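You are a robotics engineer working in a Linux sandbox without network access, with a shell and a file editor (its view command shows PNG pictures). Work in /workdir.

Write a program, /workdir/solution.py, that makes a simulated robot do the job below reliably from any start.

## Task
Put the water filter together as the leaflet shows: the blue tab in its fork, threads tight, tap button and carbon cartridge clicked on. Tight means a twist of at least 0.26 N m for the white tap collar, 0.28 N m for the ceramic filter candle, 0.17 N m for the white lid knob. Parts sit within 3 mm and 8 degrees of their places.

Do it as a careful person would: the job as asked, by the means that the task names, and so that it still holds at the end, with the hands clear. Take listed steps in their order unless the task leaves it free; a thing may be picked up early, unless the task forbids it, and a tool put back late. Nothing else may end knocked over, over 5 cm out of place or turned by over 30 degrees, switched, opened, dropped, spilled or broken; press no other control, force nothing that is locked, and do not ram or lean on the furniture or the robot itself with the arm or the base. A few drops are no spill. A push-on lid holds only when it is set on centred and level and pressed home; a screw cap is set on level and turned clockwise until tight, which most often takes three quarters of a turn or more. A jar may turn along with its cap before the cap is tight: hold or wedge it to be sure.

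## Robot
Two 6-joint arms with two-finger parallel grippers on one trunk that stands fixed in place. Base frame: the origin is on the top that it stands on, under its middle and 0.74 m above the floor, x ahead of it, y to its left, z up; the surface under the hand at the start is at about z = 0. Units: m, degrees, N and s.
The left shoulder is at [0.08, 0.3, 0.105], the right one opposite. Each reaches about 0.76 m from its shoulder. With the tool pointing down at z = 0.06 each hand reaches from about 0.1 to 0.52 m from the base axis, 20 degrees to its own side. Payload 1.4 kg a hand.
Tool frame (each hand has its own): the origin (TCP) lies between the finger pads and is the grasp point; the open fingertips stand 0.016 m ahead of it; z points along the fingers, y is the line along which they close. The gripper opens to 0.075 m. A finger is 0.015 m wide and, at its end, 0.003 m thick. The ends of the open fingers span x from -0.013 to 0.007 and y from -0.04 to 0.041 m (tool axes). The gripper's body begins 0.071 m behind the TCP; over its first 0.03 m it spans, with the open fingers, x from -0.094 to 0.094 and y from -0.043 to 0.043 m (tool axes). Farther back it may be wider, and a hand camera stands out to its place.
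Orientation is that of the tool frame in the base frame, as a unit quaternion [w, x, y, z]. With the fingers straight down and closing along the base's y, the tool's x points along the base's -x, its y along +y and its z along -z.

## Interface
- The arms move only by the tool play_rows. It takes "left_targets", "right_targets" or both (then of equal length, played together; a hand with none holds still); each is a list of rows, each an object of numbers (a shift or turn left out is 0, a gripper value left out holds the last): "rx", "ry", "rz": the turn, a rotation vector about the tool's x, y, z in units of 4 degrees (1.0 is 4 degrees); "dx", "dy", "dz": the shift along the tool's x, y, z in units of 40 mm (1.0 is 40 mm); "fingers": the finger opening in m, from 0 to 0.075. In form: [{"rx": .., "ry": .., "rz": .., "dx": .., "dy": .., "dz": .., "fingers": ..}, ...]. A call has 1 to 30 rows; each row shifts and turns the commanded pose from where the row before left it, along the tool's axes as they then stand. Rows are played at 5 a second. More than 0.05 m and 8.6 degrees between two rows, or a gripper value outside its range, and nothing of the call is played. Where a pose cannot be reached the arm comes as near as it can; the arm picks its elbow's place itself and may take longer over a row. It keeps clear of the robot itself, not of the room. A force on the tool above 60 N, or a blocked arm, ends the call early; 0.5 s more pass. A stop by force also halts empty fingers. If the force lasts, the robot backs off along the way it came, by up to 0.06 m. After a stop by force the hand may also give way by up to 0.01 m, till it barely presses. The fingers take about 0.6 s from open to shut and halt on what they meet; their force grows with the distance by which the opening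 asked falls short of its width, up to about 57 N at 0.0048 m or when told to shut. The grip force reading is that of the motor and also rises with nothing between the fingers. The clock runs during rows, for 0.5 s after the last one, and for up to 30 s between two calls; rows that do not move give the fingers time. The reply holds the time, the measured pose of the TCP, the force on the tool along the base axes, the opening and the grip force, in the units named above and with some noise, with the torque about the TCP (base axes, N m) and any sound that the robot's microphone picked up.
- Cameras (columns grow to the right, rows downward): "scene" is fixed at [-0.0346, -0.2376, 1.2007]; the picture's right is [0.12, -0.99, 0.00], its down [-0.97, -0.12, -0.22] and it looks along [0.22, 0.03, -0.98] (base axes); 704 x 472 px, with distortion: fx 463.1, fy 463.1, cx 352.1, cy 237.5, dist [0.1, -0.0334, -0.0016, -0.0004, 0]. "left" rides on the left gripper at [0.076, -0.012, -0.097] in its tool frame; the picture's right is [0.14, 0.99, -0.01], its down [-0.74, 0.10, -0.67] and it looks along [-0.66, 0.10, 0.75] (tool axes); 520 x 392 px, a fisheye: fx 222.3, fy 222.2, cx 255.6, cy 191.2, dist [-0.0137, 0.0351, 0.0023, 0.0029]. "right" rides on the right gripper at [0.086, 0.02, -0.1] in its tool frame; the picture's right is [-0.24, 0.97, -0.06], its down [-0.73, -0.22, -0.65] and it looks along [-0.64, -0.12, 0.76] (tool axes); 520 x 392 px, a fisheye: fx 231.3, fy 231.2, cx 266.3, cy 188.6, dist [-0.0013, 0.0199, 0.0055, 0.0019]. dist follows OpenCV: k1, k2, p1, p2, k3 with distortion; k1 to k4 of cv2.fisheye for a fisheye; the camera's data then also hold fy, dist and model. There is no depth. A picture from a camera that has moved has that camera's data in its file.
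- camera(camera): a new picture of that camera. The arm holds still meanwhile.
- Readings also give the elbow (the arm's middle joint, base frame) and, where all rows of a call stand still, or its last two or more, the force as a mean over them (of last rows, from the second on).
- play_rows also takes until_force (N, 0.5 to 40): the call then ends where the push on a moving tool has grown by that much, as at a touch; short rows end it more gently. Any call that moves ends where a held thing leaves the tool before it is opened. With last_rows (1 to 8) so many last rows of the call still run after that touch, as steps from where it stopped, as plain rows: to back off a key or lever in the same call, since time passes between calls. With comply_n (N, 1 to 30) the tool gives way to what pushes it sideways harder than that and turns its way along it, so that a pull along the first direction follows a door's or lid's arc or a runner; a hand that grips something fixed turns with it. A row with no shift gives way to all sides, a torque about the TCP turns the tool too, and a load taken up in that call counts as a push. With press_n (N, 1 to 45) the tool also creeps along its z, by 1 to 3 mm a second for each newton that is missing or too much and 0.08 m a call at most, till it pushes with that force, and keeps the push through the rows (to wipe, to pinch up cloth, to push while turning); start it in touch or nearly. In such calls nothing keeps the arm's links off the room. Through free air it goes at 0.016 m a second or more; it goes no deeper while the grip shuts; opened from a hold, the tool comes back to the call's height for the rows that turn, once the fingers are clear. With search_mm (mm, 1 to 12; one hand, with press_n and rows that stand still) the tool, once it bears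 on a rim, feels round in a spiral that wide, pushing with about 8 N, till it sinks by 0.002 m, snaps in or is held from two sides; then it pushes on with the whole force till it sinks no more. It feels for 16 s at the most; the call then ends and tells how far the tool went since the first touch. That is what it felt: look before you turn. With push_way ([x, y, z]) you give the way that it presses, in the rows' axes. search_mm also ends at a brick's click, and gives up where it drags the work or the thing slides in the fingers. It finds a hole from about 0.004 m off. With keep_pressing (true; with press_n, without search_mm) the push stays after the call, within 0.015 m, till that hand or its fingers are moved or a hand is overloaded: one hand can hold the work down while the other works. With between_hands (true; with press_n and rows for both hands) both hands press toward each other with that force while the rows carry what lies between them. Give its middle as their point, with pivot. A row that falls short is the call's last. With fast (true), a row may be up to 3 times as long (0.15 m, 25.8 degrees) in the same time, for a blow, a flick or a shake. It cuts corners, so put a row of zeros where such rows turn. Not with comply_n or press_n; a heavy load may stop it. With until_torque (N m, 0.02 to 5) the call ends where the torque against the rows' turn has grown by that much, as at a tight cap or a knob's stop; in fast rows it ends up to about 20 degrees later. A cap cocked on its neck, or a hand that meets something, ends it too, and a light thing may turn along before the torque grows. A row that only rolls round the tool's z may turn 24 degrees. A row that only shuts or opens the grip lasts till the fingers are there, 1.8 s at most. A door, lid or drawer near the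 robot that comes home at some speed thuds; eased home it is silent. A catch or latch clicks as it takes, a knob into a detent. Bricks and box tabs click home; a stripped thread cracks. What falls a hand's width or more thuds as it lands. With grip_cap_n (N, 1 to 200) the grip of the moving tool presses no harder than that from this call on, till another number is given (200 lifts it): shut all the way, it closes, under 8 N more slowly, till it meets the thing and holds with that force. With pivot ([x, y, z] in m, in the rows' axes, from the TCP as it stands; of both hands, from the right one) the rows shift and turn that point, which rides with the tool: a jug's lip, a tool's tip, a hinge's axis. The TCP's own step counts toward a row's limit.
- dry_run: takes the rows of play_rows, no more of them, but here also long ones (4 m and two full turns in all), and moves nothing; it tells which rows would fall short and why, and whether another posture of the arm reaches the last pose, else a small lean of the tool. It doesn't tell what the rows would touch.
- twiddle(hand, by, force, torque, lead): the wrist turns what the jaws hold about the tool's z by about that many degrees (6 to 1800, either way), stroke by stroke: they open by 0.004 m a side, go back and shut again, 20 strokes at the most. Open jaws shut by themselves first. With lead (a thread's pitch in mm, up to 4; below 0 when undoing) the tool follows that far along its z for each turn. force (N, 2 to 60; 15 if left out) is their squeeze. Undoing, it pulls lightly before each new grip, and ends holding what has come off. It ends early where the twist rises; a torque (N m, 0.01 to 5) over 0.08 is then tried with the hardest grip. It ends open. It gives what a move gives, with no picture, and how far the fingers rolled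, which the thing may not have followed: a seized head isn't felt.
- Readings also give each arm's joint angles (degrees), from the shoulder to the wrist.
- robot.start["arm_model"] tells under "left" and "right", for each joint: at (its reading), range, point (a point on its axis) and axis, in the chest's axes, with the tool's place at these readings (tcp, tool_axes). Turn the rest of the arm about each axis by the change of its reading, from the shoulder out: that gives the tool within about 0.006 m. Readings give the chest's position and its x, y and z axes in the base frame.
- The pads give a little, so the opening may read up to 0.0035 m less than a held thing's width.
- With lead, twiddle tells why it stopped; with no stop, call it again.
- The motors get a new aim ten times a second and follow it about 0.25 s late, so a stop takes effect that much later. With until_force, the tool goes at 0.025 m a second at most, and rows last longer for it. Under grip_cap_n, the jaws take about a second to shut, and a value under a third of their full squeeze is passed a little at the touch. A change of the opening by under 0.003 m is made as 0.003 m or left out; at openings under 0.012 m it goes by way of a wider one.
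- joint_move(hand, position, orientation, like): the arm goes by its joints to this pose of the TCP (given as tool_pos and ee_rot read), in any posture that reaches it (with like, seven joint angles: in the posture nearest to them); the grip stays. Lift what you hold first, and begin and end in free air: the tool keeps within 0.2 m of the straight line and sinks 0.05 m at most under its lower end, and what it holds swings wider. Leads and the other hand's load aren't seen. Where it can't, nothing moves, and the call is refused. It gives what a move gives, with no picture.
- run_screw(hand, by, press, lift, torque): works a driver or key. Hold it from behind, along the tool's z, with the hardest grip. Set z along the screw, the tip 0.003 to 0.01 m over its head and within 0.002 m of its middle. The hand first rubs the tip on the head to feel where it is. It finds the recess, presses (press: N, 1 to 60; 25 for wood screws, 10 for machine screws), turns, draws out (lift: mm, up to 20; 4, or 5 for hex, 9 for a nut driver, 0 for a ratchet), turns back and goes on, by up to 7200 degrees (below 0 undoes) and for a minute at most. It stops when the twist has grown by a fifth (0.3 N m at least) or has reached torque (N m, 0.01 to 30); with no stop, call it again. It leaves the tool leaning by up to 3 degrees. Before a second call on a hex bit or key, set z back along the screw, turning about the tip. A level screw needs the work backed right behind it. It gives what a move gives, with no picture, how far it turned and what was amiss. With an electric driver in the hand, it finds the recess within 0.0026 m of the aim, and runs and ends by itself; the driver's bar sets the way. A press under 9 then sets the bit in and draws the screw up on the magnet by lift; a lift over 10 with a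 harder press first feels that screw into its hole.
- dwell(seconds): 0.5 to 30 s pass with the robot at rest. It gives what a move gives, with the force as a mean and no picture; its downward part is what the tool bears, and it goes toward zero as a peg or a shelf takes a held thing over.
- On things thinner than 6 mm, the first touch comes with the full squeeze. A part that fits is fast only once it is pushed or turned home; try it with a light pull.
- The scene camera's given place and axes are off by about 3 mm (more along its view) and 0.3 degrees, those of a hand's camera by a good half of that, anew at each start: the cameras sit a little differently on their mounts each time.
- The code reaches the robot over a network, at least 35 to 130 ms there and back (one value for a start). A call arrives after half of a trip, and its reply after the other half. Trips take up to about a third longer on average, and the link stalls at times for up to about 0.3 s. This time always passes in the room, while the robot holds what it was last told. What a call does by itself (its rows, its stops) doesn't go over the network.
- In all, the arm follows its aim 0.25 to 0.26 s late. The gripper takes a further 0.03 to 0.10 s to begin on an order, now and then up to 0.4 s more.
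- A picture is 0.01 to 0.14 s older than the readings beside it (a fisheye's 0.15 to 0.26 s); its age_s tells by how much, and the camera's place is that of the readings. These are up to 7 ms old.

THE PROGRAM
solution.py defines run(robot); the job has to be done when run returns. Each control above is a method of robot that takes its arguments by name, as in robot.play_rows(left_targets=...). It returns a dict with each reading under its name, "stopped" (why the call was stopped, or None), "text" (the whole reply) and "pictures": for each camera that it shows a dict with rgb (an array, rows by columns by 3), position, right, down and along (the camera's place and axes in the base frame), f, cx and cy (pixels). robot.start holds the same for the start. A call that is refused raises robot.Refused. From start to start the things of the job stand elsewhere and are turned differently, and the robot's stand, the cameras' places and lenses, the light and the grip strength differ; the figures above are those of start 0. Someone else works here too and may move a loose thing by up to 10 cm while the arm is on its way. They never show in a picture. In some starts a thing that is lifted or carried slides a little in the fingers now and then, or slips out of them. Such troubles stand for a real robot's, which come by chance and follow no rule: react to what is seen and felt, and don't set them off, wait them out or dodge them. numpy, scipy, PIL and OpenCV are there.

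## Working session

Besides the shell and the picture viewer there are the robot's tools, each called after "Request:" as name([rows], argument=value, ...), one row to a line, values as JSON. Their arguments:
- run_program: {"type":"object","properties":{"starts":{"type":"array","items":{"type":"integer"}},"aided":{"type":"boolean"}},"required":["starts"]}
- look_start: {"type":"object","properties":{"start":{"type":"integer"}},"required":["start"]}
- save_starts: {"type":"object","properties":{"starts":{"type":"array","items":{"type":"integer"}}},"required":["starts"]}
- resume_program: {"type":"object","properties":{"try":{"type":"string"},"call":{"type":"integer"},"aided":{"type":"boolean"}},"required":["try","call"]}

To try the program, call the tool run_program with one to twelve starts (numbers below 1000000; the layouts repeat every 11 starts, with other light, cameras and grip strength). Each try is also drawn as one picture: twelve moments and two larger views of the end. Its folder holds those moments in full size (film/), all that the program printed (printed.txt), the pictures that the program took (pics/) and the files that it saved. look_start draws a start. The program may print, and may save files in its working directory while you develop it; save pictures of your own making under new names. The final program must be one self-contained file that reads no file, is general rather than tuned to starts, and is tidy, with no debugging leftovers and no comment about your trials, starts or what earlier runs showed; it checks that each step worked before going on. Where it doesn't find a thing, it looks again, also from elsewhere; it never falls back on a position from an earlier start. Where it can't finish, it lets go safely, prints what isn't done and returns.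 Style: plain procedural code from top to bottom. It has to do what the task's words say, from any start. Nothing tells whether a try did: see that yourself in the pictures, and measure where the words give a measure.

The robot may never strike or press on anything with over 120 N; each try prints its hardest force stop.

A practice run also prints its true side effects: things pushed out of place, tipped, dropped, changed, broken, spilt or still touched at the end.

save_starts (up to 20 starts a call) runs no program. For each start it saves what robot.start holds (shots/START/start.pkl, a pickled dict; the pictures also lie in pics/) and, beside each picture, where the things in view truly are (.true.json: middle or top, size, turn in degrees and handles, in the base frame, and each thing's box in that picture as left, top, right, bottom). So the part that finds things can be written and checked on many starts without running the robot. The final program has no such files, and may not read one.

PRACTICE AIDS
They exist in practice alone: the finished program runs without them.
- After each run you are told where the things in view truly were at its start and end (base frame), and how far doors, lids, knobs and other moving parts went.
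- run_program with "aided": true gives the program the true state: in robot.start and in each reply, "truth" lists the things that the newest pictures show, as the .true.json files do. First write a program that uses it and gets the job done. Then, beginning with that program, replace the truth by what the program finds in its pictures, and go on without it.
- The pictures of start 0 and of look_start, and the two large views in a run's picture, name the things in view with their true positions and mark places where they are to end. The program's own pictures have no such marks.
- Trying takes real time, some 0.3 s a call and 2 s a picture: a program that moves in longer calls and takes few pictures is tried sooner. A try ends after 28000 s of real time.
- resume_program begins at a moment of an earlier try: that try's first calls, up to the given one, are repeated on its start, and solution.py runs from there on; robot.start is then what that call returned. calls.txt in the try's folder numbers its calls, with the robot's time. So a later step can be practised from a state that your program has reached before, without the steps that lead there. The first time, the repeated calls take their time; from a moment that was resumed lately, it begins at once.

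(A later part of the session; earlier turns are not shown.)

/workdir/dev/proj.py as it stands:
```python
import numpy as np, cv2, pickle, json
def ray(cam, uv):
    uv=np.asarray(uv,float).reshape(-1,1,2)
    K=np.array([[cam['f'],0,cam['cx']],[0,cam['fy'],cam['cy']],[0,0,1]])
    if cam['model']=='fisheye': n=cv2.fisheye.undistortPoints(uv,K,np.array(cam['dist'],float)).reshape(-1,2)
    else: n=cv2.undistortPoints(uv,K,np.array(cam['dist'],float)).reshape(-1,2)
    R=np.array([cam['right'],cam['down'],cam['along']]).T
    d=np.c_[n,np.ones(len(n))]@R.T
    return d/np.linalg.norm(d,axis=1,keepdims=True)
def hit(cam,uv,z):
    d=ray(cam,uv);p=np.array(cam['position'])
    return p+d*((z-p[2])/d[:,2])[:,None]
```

```bash
cd /workdir; cat > dev/kin.py <<'E'
import numpy as np
from scipy.spatial.transform import Rotation as Rot
SIDE={'left':1.0,'right':-1.0}
DOWN=np.diag([-1.,1,-1])
def rot(axis,deg):
    a=np.asarray({'x':(1,0,0),'y':(0,1,0),'z':(0,0,1)}[axis] if isinstance(axis,str) else axis,float)
    return Rot.from_rotvec(a/np.linalg.norm(a)*np.radians(deg)).as_matrix()
WR=np.array([-0.044,0,-0.1663])
LO=np.array([-148,-88,2,-88,2,-118.]);HI=np.array([173,118,175,88,178,118.])
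def fk(h,q):
    s=SIDE[h]
    R=rot('z',-s*q[0]); p=np.array([0.06,0.3*s,0.105])+R@[0.02,0,0]
    R=R@rot('y',q[1]); e=p+R@[0,0,0.264]
    R=R@rot('y',q[2]-90); j4=e+R@[0.245,0,0.06]
    R=R@rot('y',q[3]-90); w=j4+R@[0,0,-0.074]
    R=R@rot('x',s*(q[4]-90))@rot('z',s*q[5])@DOWN
    return w-R@WR,R
def ik(h,p,R):
    s=SIDE[h]
    w=np.asarray(p)+R@WR-[0.06,0.3*s,0.105]
    a=np.degrees(np.arctan2(w[1],w[0]))
    M=rot('z',-a)@R@DOWN
    z=M[:,2]
    b=np.degrees(np.arcsin(np.clip(-z[1],-1,1)))
    ph=np.degrees(np.arctan2(z[0],z[2]))
    N=(rot('y',ph)@rot('x',b)).T@M
    c=np.degrees(np.arctan2(N[1,0],N[0,0]))
    u=np.hypot(w[0],w[1])-0.02+0.074*np.sin(np.radians(ph)); v=w[2]+0.074*np.cos(np.radians(ph))
    L1=0.264;L2=np.hypot(.245,.06);d=np.hypot(u,v)
    k=(d*d-L1*L1-L2*L2)/(2*L1*L2)
    if abs(k)>1: return None
    e=np.arccos(k)
    q2=np.degrees(np.arctan2(u,v)-np.arctan2(L2*np.sin(e),L1+L2*np.cos(e)))
    q3=np.degrees(e)+np.degrees(np.arctan2(.06,.245))
    return np.array([-s*a,q2,q3,ph+180-q2-q3,90+s*b,s*c])
def margin(q):
    return -99 if q is None else float(np.min(np.minimum(q-LO,HI-q)))
def pose(r,h):
    q=r[h+'_ee_rot']
    return np.array(r[h+'_tool_pos']), Rot.from_quat([q[1],q[2],q[3],q[0]]).as_matrix()
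def joints(r,h):
    q=r[h+'_joint angles']; return np.array(q[:2]+q[3:])
def quat(R):
    q=Rot.from_matrix(R).as_quat(); return [float(q[3]),float(q[0]),float(q[1]),float(q[2])]
E
python3 -c "
import sys; sys.path.insert(0,'dev')
from kin import *
import pickle
np.set_printoptions(precision=4,suppress=True)
for s in [0,7,18]:
  st=pickle.load(open(f'shots/{s}/start.pkl','rb'))
  for h in SIDE:
    p,R=pose(st,h);q=joints(st,h);print(q,ik(h,p,R),fk(h,q)[0]-p)
print(ik('right',[0.3965, -0.1198, 0.1399],Rot.from_quat([0.001, 0.997, 0.037,0.065]).as_matrix()),[25.0, 26.1, 0.0, 68.3, 77.1, 89.2, 25.2])
# reach map: max z against tilt and radius
for t in [0,5,10,15,20,25,30,45,60,75,90]:
  for roll in [0,90]:
    R=rot('y',-t)@DOWN@rot('z',roll)
    row=[]
    for r in np.arange(0.05,0.76,0.05):
        zs=[z for z in np.arange(0,0.6,0.005) if margin(ik('right',[0.06+r,-0.3,z],R))>0]
        row.append(f'{int(min(zs)*1000):3d}-{int(max(zs)*1000):3d}' if zs else '   .   ')
    print(f'{t:2d} {roll:2d}',' '.join(row))
"

```

```text
[ 0.2 24.6 75.9 79.3 89.8  0.4] [ 0.2171 24.5372 75.9282 79.1897 89.7725  0.3324] [-0.0003  0.0001 -0.0002]
[ 0.3  4.1 99.1 77.  89.8  0.4] [ 0.265   4.1951 99.0347 77.1127 89.7689  0.3789] [0.0002 0.0001 0.0001]
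[12.2 24.6 72.6 82.7 89.8 12. ] [12.1894 24.7116 72.4985 82.7659 89.8879 11.9602] [-0.0002 -0.0003  0.0002]
[ 0.2 24.9 72.8 82.3 89.9  0.4] [ 0.2086 24.9297 72.7554 82.3142 89.8854  0.4378] [-0.0001 -0.0001 -0.    ]
[-48.8   3.3  99.2  76.8  90.5 -48.6] [-48.8375   3.2821  99.2064  76.833   90.443  -48.611 ] [ 0.0001  0.0001 -0.    ]
[ 0.2 24.9 72.8 82.2 89.9  0.4] [ 0.2238 24.8848 72.7745 82.34   89.8854  0.4529] [ 0.0005 -0.0002 -0.0003]
[25.0593 26.0467 68.3526 77.0468 89.3244 25.2248] [25.0, 26.1, 0.0, 68.3, 77.1, 89.2, 25.2]
 0  0   0-115   0-145   0-165   0-175   0-175   0-165   0-145   0-110   0- 50    .       .       .       .       .       .   
 0 90   0- 85   0-125   0-155   0-170   0-175   0-175   0-165   0-140   0-100   0- 35    .       .       .       .       .   
 5  0   0-115   0-155   0-180   0-195   0-195   0-190   0-170   0-140   0- 90    .       .       .       .       .       .   
 5 90   0- 85   0-135   0-165   0-190   0-200   0-200   0-190   0-170   0-140   0- 80    .       .       .       .       .   
10  0   0-120   0-165   0-195   0-210   0-215   0-210   0-195   0-170   0-125   0- 45    .       .       .       .       .   
10 90   0- 80   0-140   0-180   0-205   0-220   0-225   0-215   0-200   0-170   0-125   0- 30    .       .       .       .   
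15  0   0-125   0-180   0-210   0-230   0-235   0-235   0-220   0-200   0-160   0- 95    .       .       .       .       .   
15 90   0- 70   0-150   0-195   0-225   0-240   0-245   0-245   0-230   0-205   0-160   0- 85    .       .       .       .   
20  0   0-130   0-190   0-225   0-245   0-255   0-255   0-250   0-225   0-190   0-135   0- 25    .       .       .       .   
20 90   0- 55   0-155   0-215   0-245   0-265   0-270   0-270   0-260   0-235   0-195   0-130   0-  5    .       .       .   
25  0   0-140   0-205   0-245   0-265   0-280   0-280   0-275   0-255   0-220   0-170   0- 85    .       .       .       .   
25 90   0- 45   0-150   0-230   0-265   0-290   0-295   0-295   0-285   0-265   0-230   0-170   0- 75    .       .       .   
30  0  25-150   0-225   0-265   0-290   0-300   0-305   0-300   0-280   0-250   0-200   0-130   0- 10    .       .       .   
30 90   0- 40   0-135   0-245   0-290   0-315   0-325   0-325   0-315   0-295   0-260   0-205   0-125    .       .       .   
45  0    .     65-290   0-330   0-360   0-370   0-375   0-370   0-355   0-330   0-290   0-240   0-170   0- 60    .       .   
45 90   0- 45   0- 55  10-275  15-365   0-390   0-405   0-405   0-395   0-375   0-345   0-300   0-245   0-165   0-  0    .   
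60  0    .       .    100-410  35-435  20-445   0-445   0-440   0-425   0-400   0-370   0-330   0-280   0-210   0- 95    .   
60 90    .      0- 60  35-200  65-445  65-475  20-485   0-480   0-465   0-445   0-420   0-385   0-340   0-275   0-190    .   
75  0    .       .    195-490 130-510  85-515  65-510   0-500   0-490   0-470   0-445   0-410   0-370   0-310   0-235   0- 80
75 90    .      0- 80  50-100 140-535 130-555 110-555  35-545  10-535   0-515   0-490   0-460   0-420   0-365   0-295   0-170
90  0    .       .       .    220-570 150-575 140-575  85-565  75-555  55-540  20-515   0-485   0-445   0-395   0-330   0-220
90 90    .      0-105   0-115 230-595 190-595 180-595 125-595 120-595 100-580  65-560   5-530   0-490   0-440   0-370   0-260
```

```bash
cd /workdir; python3 -c "
from PIL import Image
W=Image.new('RGB',(1408,944))
for i,s in enumerate([6,17,1,12]): W.paste(Image.open(f'/workdir/shots/{s}/pics/000_scene.png'),((i%2)*704,(i//2)*472))
W.save('/tmp/m.png')
"
```

```text
(no output)
```

View /tmp/m.png

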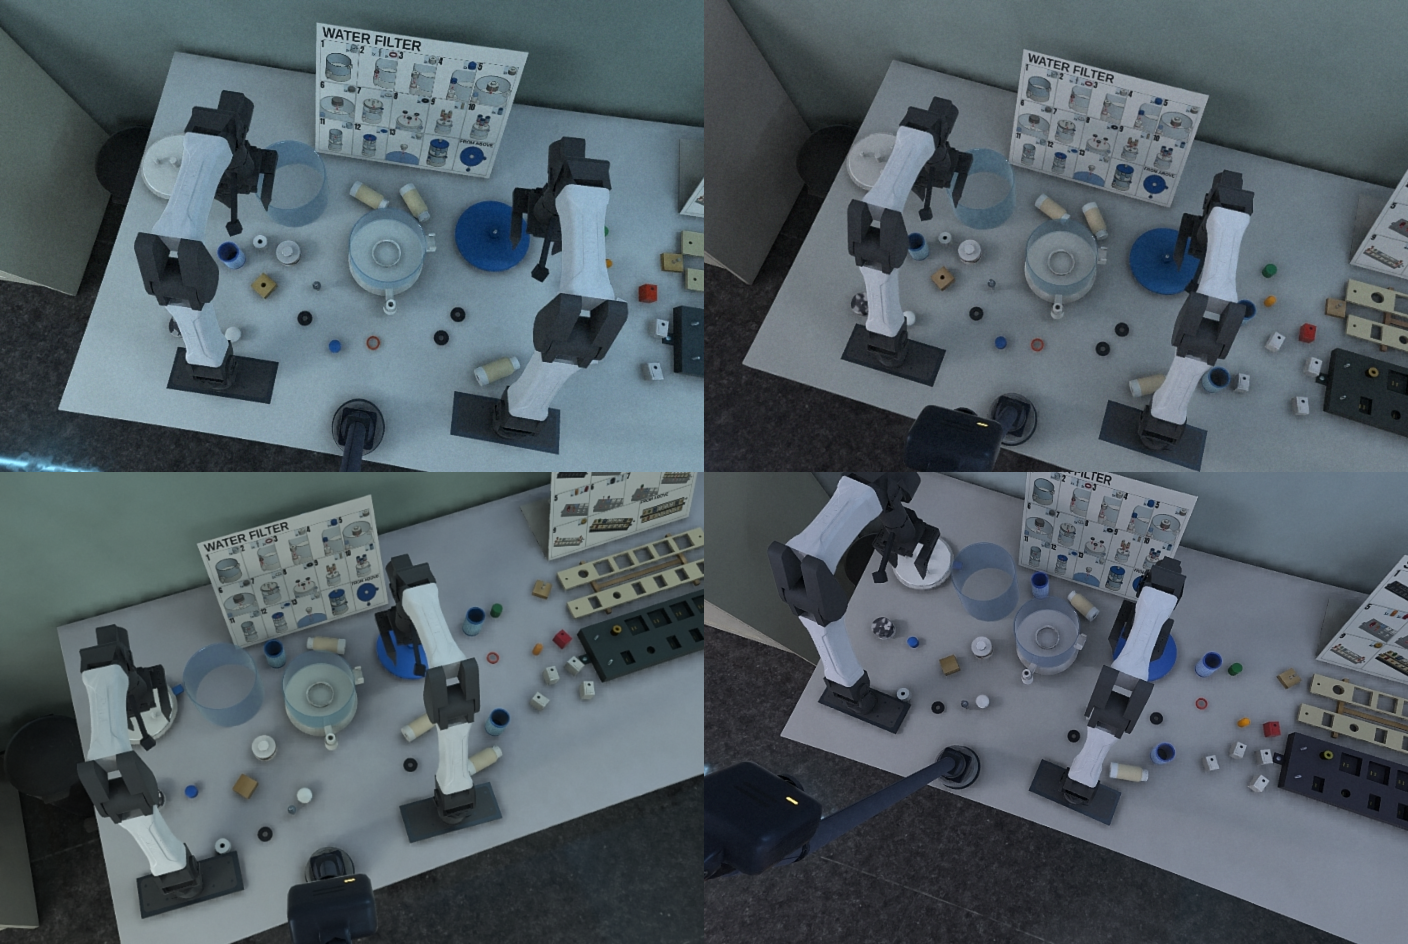

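```bash
cd /workdir; python3 -c "
import sys; sys.path.insert(0,'dev')
from proj import *
a=pickle.load(open('shots/6/start.pkl','rb'))['pictures']['scene']
b=pickle.load(open('shots/17/start.pkl','rb'))['pictures']['scene']
for ua,ub in [((317,23),(1024-704,50)),((528,52),(1208-704,94)),((316,152),(1010-704,164)),((488,178),(1170-704,207))]:
    A=np.zeros((3,3));B=np.zeros(3)
    for c,u in((a,ua),(b,ub)):
        d=ray(c,u)[0];M=np.eye(3)-np.outer(d,d);A+=M;B+=M@c['position']
    print(np.linalg.solve(A,B))
"
cat > dev/mv.py <<'E'
class Arm:
    def __init__(s,robot,h,r):
        s.robot=robot;s.h=h;s.p,s.R=pose(r,h);s.r=r
    def play(s,poses,f=None,**kw):
        rows=[];p,R=s.p,s.R
        for p1,R1 in poses:
            d=R.T@(p1-p)/0.04;w=np.degrees(Rot.from_matrix(R.T@R1).as_rotvec())/4
            row=dict(dx=d[0],dy=d[1],dz=d[2],rx=w[0],ry=w[1],rz=w[2])
            if f is not None: row['fingers']=f
            rows.append(row);p,R=p1,R1
        for i in range(0,len(rows),30):
            r=s.robot.play_rows(**{s.h+'_targets':rows[i:i+30]},**kw)
            s.r=r
            if r['stopped'] or 'out of reach' in r['text']:
                print('STOP',r['stopped'],r['text'].split('chest axes')[1][50:]);s.p,s.R=pose(r,s.h);return r
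        s.p,s.R=p,R
        return r
    def go(s,p1,R1=None,step=0.03,f=None,**kw):
        p1=np.array(p1,float);R1=s.R if R1 is None else R1
        rv=Rot.from_matrix(s.R.T@R1).as_rotvec()
        n=int(max(1,np.ceil(np.linalg.norm(p1-s.p)/step),np.ceil(np.degrees(np.linalg.norm(rv))/7)))
        poses=[(s.p+(p1-s.p)*t,s.R@Rot.from_rotvec(rv*t).as_matrix()) for t in np.arange(1,n+1)/n]
        m=min(margin(ik(s.h,*x)) for x in poses)
        if m<0: print('unreachable on the way',m,p1);return None
        return s.play(poses,f=f,**kw)
    def goj(s,p1,R1,f=None):
        q0=ik(s.h,s.p,s.R);q1=ik(s.h,np.array(p1,float),R1)
        if margin(q1)<0: print('unreachable',q1,p1);return None
        n=1
        while True:
            poses=[fk(s.h,q0+(q1-q0)*t) for t in np.arange(0,n+1)/n]
            if all(np.linalg.norm(a[0]-b[0])<0.04 and Rot.from_matrix(a[1].T@b[1]).magnitude()<0.13 for a,b in zip(poses,poses[1:])):break
            n+=1
        return s.play(poses[1:],f=f)
E
cat dev/kin.py dev/mv.py > solution.py; cat >> solution.py <<'E'
def run(robot):
    A=Arm(robot,'right',robot.start)
    A.goj([0.45,-0.3,0.28],rot('y',-45)@DOWN)
    a=np.array([0.595,0.205,0.01]);b=np.array([0.625,-0.21,0.01]);up=np.array([0.135,0.01,0.24])
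    n=np.cross(b-a,up);n/=np.linalg.norm(n)
    print(n)
    for v in [0.95,0.65,0.4]:
        for u in [0.9,0.7,0.5,0.3,0.1] if v!=0.65 else [0.1,0.3,0.5,0.7,0.9]:
            c=a+(b-a)*u+up*v
            p=c+n*0.06
            az=np.degrees(np.arctan2(p[1]+0.3,p[0]-0.06))
            R=rot('z',az*0.5)@rot('y',-50)@DOWN
            if A.goj(p,R):
                robot.dwell(seconds=0.5)
                robot.camera(camera='right')
E
```

```text
[0.74025136 0.20188033 0.27401191]
[ 0.7754355  -0.21820343  0.22901716]
[ 0.77092798  0.27453991 -0.34278894]
[ 0.65310752 -0.22586528 -0.10941885]
```

```bash
cd /workdir; sed -i 's/a=np.array(\[0.595.*/a=np.array([0.575,0.205,0.0]);b=np.array([0.605,-0.21,0.0]);up=np.array([0.165,0.01,0.25])/; s/p=c+n\*0.06/p=c+n*0.045/' solution.py; tail -15 solution.py
```

```text
def run(robot):
    A=Arm(robot,'right',robot.start)
    A.goj([0.45,-0.3,0.28],rot('y',-45)@DOWN)
    a=np.array([0.575,0.205,0.0]);b=np.array([0.605,-0.21,0.0]);up=np.array([0.165,0.01,0.25])
    n=np.cross(b-a,up);n/=np.linalg.norm(n)
    print(n)
    for v in [0.95,0.65,0.4]:
        for u in [0.9,0.7,0.5,0.3,0.1] if v!=0.65 else [0.1,0.3,0.5,0.7,0.9]:
            c=a+(b-a)*u+up*v
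            p=c+n*0.045
            az=np.degrees(np.arctan2(p[1]+0.3,p[0]-0.06))
            R=rot('z',az*0.5)@rot('y',-50)@DOWN
            if A.goj(p,R):
                robot.dwell(seconds=0.5)
                robot.camera(camera='right')
```

Request:
run_program(starts=[6])

```text
start 6: the program ran to its end; ended at 10 s after 10 calls; force stops 0; side effects: none; picture: runs/004_start6/film.png
truly, at the start (base frame, m): filter base middle [0.341, -0.016, 0.061], turned -78.0 degrees; red tap seal middle [0.172, -0.004, 0.001], turned -61.0 degrees; tap spindle middle [0.271, 0.136, 0.028], turned -157.0 degrees; mineral stone cartridge middle [0.338, 0.214, 0.018], turned -98.0 degrees; candle deck middle [0.508, 0.499, 0.021], turned -87.0 degrees; black rubber washer middle [0.202, 0.152, 0.001], turned -155.0 degrees; blue mesh sleeve middle [0.308, 0.333, 0.032], turned -130.0 degrees; black rubber washer middle [0.263, -0.179, 0.001], turned 176.0 degrees; blue mesh sleeve middle [0.369, -0.424, 0.032], turned 19.0 degrees; black rubber washer middle [0.207, -0.149, 0.001], turned -65.0 degrees; blue mesh sleeve middle [0.205, -0.398, 0.032], turned 137.0 degrees; clear upper tank middle [0.486, 0.231, 0.055], turned 175.0 degrees; blue filter lid middle [0.454, -0.236, 0.022], turned -30.0 degrees; white tap collar middle [0.354, 0.283, 0.009], turned -110.0 degrees; blue tap button middle [0.152, 0.076, 0.008], turned -144.0 degrees; black carbon cartridge middle [0.146, 0.404, 0.013], turned -171.0 degrees
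truly, at the end (base frame, m): filter base middle [0.341, -0.016, 0.061], turned -78.0 degrees; red tap seal middle [0.172, -0.004, 0.001], turned -61.0 degrees; tap spindle middle [0.271, 0.136, 0.028], turned -157.0 degrees; mineral stone cartridge middle [0.338, 0.214, 0.018], turned -98.0 degrees; candle deck middle [0.508, 0.499, 0.021], turned -87.0 degrees; black rubber washer middle [0.202, 0.152, 0.001], turned -155.0 degrees; blue mesh sleeve middle [0.308, 0.333, 0.032], turned -130.0 degrees; black rubber washer middle [0.263, -0.179, 0.001], turned 176.0 degrees; blue mesh sleeve middle [0.369, -0.424, 0.032], turned 19.0 degrees; black rubber washer middle [0.207, -0.149, 0.001], turned -65.0 degrees; blue mesh sleeve middle [0.205, -0.398, 0.032], turned 137.0 degrees; clear upper tank middle [0.486, 0.231, 0.055], turned 175.0 degrees; blue filter lid middle [0.454, -0.236, 0.022], turned -30.0 degrees; white tap collar middle [0.354, 0.283, 0.009], turned -110.0 degrees; blue tap button middle [0.152, 0.076, 0.008], turned -144.0 degrees; black carbon cartridge middle [0.146, 0.404, 0.013], turned -171.0 degrees
[-0.83199082 -0.06014391  0.5515197 ]
unreachable None [ 0.72131041 -0.16170648  0.26231839]
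unreachable None [ 0.71531041 -0.07870648  0.26231839]
unreachable None [0.70931041 0.00429352 0.26231839]
unreachable None [0.70331041 0.08729352 0.26231839]
unreachable None [0.69731041 0.17029352 0.26231839]
unreachable None [0.64781041 0.16729352 0.18731839]
unreachable None [0.65381041 0.08429352 0.18731839]
unreachable None [0.65981041 0.00129352 0.18731839]
unreachable None [ 0.66581041 -0.08170648  0.18731839]
unreachable None [ 0.67181041 -0.16470648  0.18731839]
unreachable None [0.61256041 0.08179352 0.12481839]
unreachable None [0.60656041 0.16479352 0.12481839]
```

```bash
cd /workdir; cat dev/kin.py dev/mv.py > solution.py; cat >> solution.py <<'E'
def run(robot):
    a=np.array([0.575,0.205,0.0]);b=np.array([0.605,-0.21,0.0]);up=np.array([0.165,0.01,0.25])
    n=np.cross(b-a,up);n/=np.linalg.norm(n)
    for h,us in (('right',[0.9,0.7,0.5]),('left',[0.1,0.3,0.5])):
      A=Arm(robot,h,robot.start);s=SIDE[h]
      A.goj([0.45,0.3*s,0.28],rot('y',-45)@DOWN)
      for k,v in enumerate([1.0,0.72,0.45]):
        for u in us if k!=1 else us[::-1]:
            c=a+(b-a)*u+up*v
            p=c+n*0.05
            az=np.degrees(np.arctan2(p[1]-0.3*s,p[0]-0.06))
            for t in range(55,96,5):
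                R=rot('z',az*0.7)@rot('y',-t)@DOWN
                if margin(ik(h,p,R))>3 and ik(h,p,R)[2]>25: break
            print(h,u,v,t)
            if A.goj(p,R):
                robot.dwell(seconds=0.5)
                robot.camera(camera=h)
      A.goj([0.45,0.15*s,0.3],rot('y',-55)@DOWN)
      A.goj([0.35,0.4*s,0.28],rot('y',-45)@DOWN)
E
```

```text
(no output)
```

Request:
run_program(starts=[6], aided=true)

```text
start 6: the program ran to its end; ended at 60 s after 60 calls; force stops 0; side effects: none; picture: runs/005_start6/film.png
truly, at the start (base frame, m): filter base middle [0.341, -0.016, 0.061], turned -78.0 degrees; red tap seal middle [0.172, -0.004, 0.001], turned -61.0 degrees; tap spindle middle [0.271, 0.136, 0.028], turned -157.0 degrees; mineral stone cartridge middle [0.338, 0.214, 0.018], turned -98.0 degrees; candle deck middle [0.508, 0.499, 0.021], turned -87.0 degrees; black rubber washer middle [0.202, 0.152, 0.001], turned -155.0 degrees; blue mesh sleeve middle [0.308, 0.333, 0.032], turned -130.0 degrees; black rubber washer middle [0.263, -0.179, 0.001], turned 176.0 degrees; blue mesh sleeve middle [0.369, -0.424, 0.032], turned 19.0 degrees; black rubber washer middle [0.207, -0.149, 0.001], turned -65.0 degrees; blue mesh sleeve middle [0.205, -0.398, 0.032], turned 137.0 degrees; clear upper tank middle [0.486, 0.231, 0.055], turned 175.0 degrees; blue filter lid middle [0.454, -0.236, 0.022], turned -30.0 degrees; white tap collar middle [0.354, 0.283, 0.009], turned -110.0 degrees; blue tap button middle [0.152, 0.076, 0.008], turned -144.0 degrees; black carbon cartridge middle [0.146, 0.404, 0.013], turned -171.0 degrees
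truly, at the end (base frame, m): filter base middle [0.341, -0.016, 0.061], turned -78.0 degrees; red tap seal middle [0.172, -0.004, 0.001], turned -61.0 degrees; tap spindle middle [0.271, 0.136, 0.028], turned -157.0 degrees; mineral stone cartridge middle [0.338, 0.214, 0.018], turned -98.0 degrees; candle deck middle [0.508, 0.499, 0.021], turned -87.0 degrees; black rubber washer middle [0.202, 0.152, 0.001], turned -155.0 degrees; blue mesh sleeve middle [0.308, 0.333, 0.032], turned -130.0 degrees; black rubber washer middle [0.263, -0.179, 0.001], turned 176.0 degrees; blue mesh sleeve middle [0.369, -0.424, 0.032], turned 19.0 degrees; black rubber washer middle [0.207, -0.149, 0.001], turned -65.0 degrees; blue mesh sleeve middle [0.205, -0.398, 0.032], turned 137.0 degrees; clear upper tank middle [0.486, 0.231, 0.055], turned 175.0 degrees; blue filter lid middle [0.454, -0.236, 0.022], turned -30.0 degrees; white tap collar middle [0.354, 0.283, 0.009], turned -110.0 degrees; blue tap button middle [0.152, 0.076, 0.008], turned -144.0 degrees; black carbon cartridge middle [0.146, 0.404, 0.013], turned -171.0 degrees
right 0.9 1.0 80
right 0.7 1.0 85
right 0.5 1.0 90
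right 0.5 0.72 70
right 0.7 0.72 65
right 0.9 0.72 60
right 0.9 0.45 55
right 0.7 0.45 55
right 0.5 0.45 55
left 0.1 1.0 75
left 0.3 1.0 80
left 0.5 1.0 90
left 0.5 0.72 70
left 0.3 0.72 60
left 0.1 0.72 55
left 0.1 0.45 55
left 0.3 0.45 55
left 0.5 0.45 55
```

```bash
cd /workdir; ls runs/005_start6/pics/*.png; cat > dev/cam.py <<'E'
import numpy as np, cv2, json
def load(path):
    c=json.load(open(path.replace('.png','.json')))
    for k in ('position','right','down','along','dist'): c[k]=np.array(c[k],float)
    c['rgb']=cv2.imread(path)[:,:,::-1].copy()
    return c
def camR(c): return np.array([c['right'],c['down'],c['along']]).T
def lens(c,X):
    X=np.asarray(X,float);k=c['dist']
    if c['model']=='fisheye':
        r=np.hypot(X[...,0],X[...,1])+1e-12;t=np.arctan2(r,X[...,2]);t2=t*t
        s=t*(1+t2*(k[0]+t2*(k[1]+t2*(k[2]+t2*k[3]))))/r
        x,y=X[...,0]*s,X[...,1]*s
    else:
        a,b=X[...,0]/X[...,2],X[...,1]/X[...,2];r2=a*a+b*b
        s=1+r2*(k[0]+r2*(k[1]+r2*k[4]))
        x=a*s+2*k[2]*a*b+k[3]*(r2+2*a*a);y=b*s+k[2]*(r2+2*b*b)+2*k[3]*a*b
    return np.stack([c['f']*x+c['cx'],c['fy']*y+c['cy']],-1)
def proj(c,P): return lens(c,(np.asarray(P,float)-c['position'])@camR(c))
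def warp(c,P):
    m=proj(c,P).astype(np.float32)
    return cv2.remap(c['rgb'],m[...,0],m[...,1],cv2.INTER_CUBIC)
E
python3 -c "
import sys,glob; sys.path.insert(0,'dev')
from cam import *
from PIL import Image
a=np.array([0.575,0.205,0.0]);b=np.array([0.605,-0.21,0.0]);up=np.array([0.165,0.01,0.25])
fs=[f for f in sorted(glob.glob('runs/005_start6/pics/*.png')) if '/000_' not in f]
for i,f in enumerate(fs):
    c=load(f)
    u,v=np.meshgrid(np.linspace(-.1,1.1,1500),np.linspace(1.1,-.1,1080))
    P=a+u[...,None]*(b-a)+v[...,None]*up
    Image.fromarray(warp(c,P)).save(f'/tmp/lf{i}.png')
W=Image.new('RGB',(520*3,392*3))
for k in range(2):
  for i,f in enumerate(fs[k*9:k*9+9]): W.paste(Image.open(f).rotate(180),((i%3)*520,(i//3)*392))
  W.save(f'/tmp/m{k}.png')
"
```

```text
runs/005_start6/pics/000_left.png
runs/005_start6/pics/000_right.png
runs/005_start6/pics/000_scene.png
runs/005_start6/pics/005_right.png
runs/005_start6/pics/008_right.png
runs/005_start6/pics/011_right.png
runs/005_start6/pics/015_right.png
runs/005_start6/pics/018_right.png
runs/005_start6/pics/022_right.png
runs/005_start6/pics/025_right.png
runs/005_start6/pics/029_right.png
runs/005_start6/pics/032_right.png
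runs/005_start6/pics/040_left.png
runs/005_start6/pics/043_left.png
runs/005_start6/pics/046_left.png
runs/005_start6/pics/050_left.png
runs/005_start6/pics/053_left.png
runs/005_start6/pics/057_left.png
runs/005_start6/pics/060_left.png
runs/005_start6/pics/063_left.png
runs/005_start6/pics/067_left.png
```

View /tmp/m0.png

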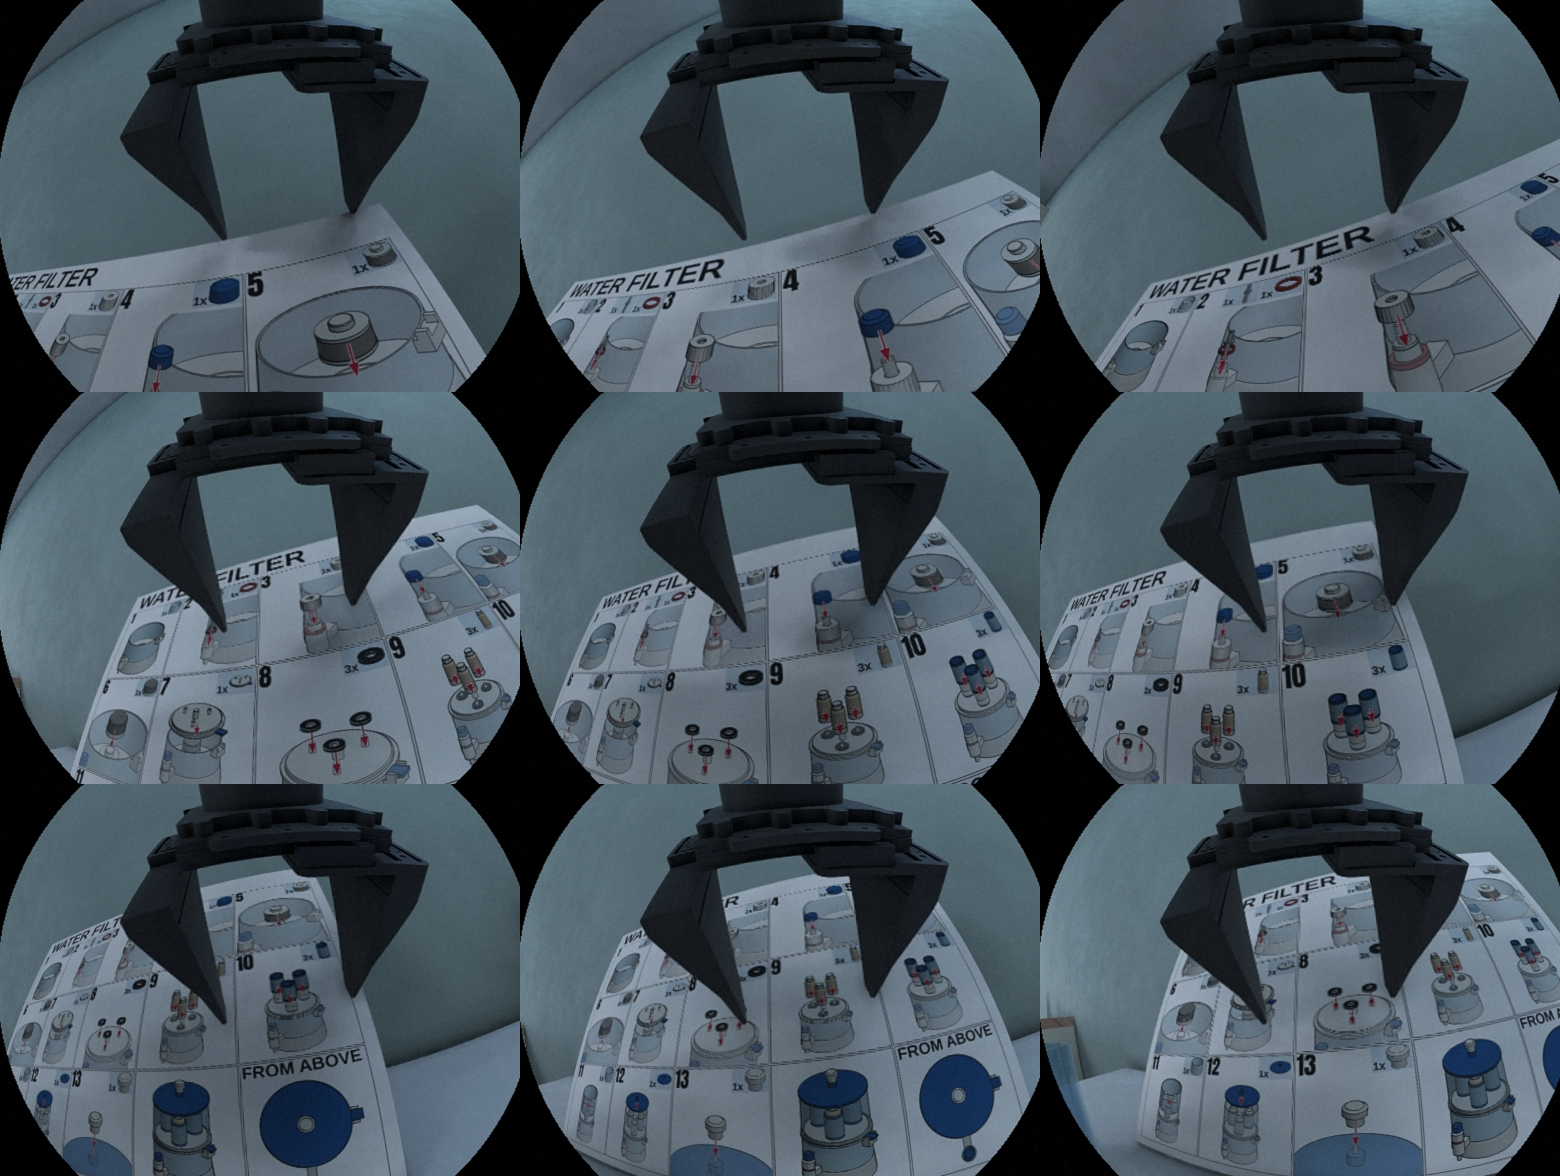

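View /tmp/m1.png

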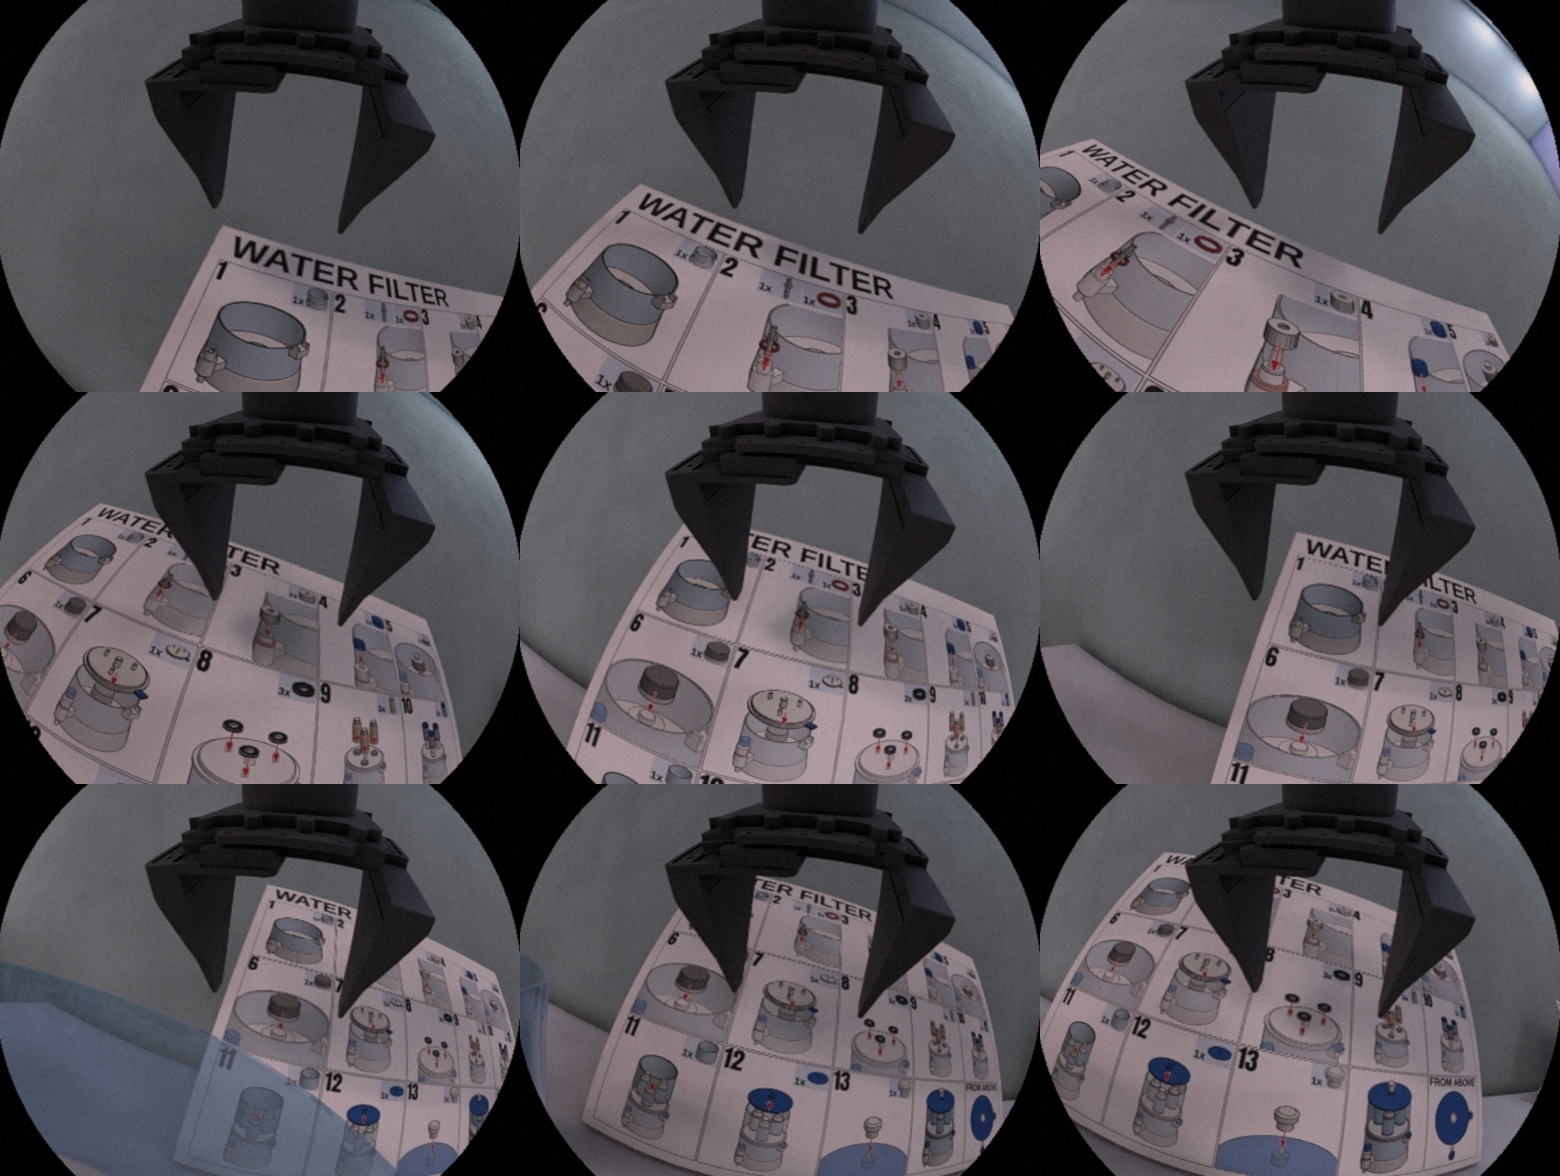

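```bash
cd /workdir; python3 -c "
from PIL import Image, ImageOps
def c(f,box,s=5):
    im=Image.open('runs/005_start6/pics/'+f+'.png').rotate(180).crop(box)
    im=ImageOps.autocontrast(im,cutoff=0.3)
    return im.resize((im.width*s,im.height*s),Image.LANCZOS)
L=[c('046_left',(20,210,330,392),4),c('011_right',(110,215,440,392),4)]
W=Image.new('RGB',(1320,1440));W.paste(L[0],(0,0));W.paste(L[1],(0,730));W.save('/tmp/m0.png')
L=[c('008_right',(130,215,460,392),4),c('005_right',(130,215,460,392),4)]
W=Image.new('RGB',(1320,1440));W.paste(L[0],(0,0));W.paste(L[1],(0,730));W.save('/tmp/m1.png')
L=[c('053_left',(70,235,400,392),4),c('018_right',(130,235,500,392),4)]
W=Image.new('RGB',(1480,1300));W.paste(L[0],(0,0));W.paste(L[1],(0,650));W.save('/tmp/m2.png')
L=[c('063_left',(70,235,440,392),4),c('029_right',(120,235,490,392),4)]
W=Image.new('RGB',(1480,1300));W.paste(L[0],(0,0));W.paste(L[1],(0,650));W.save('/tmp/m3.png')
"
```

```text
(no output)
```

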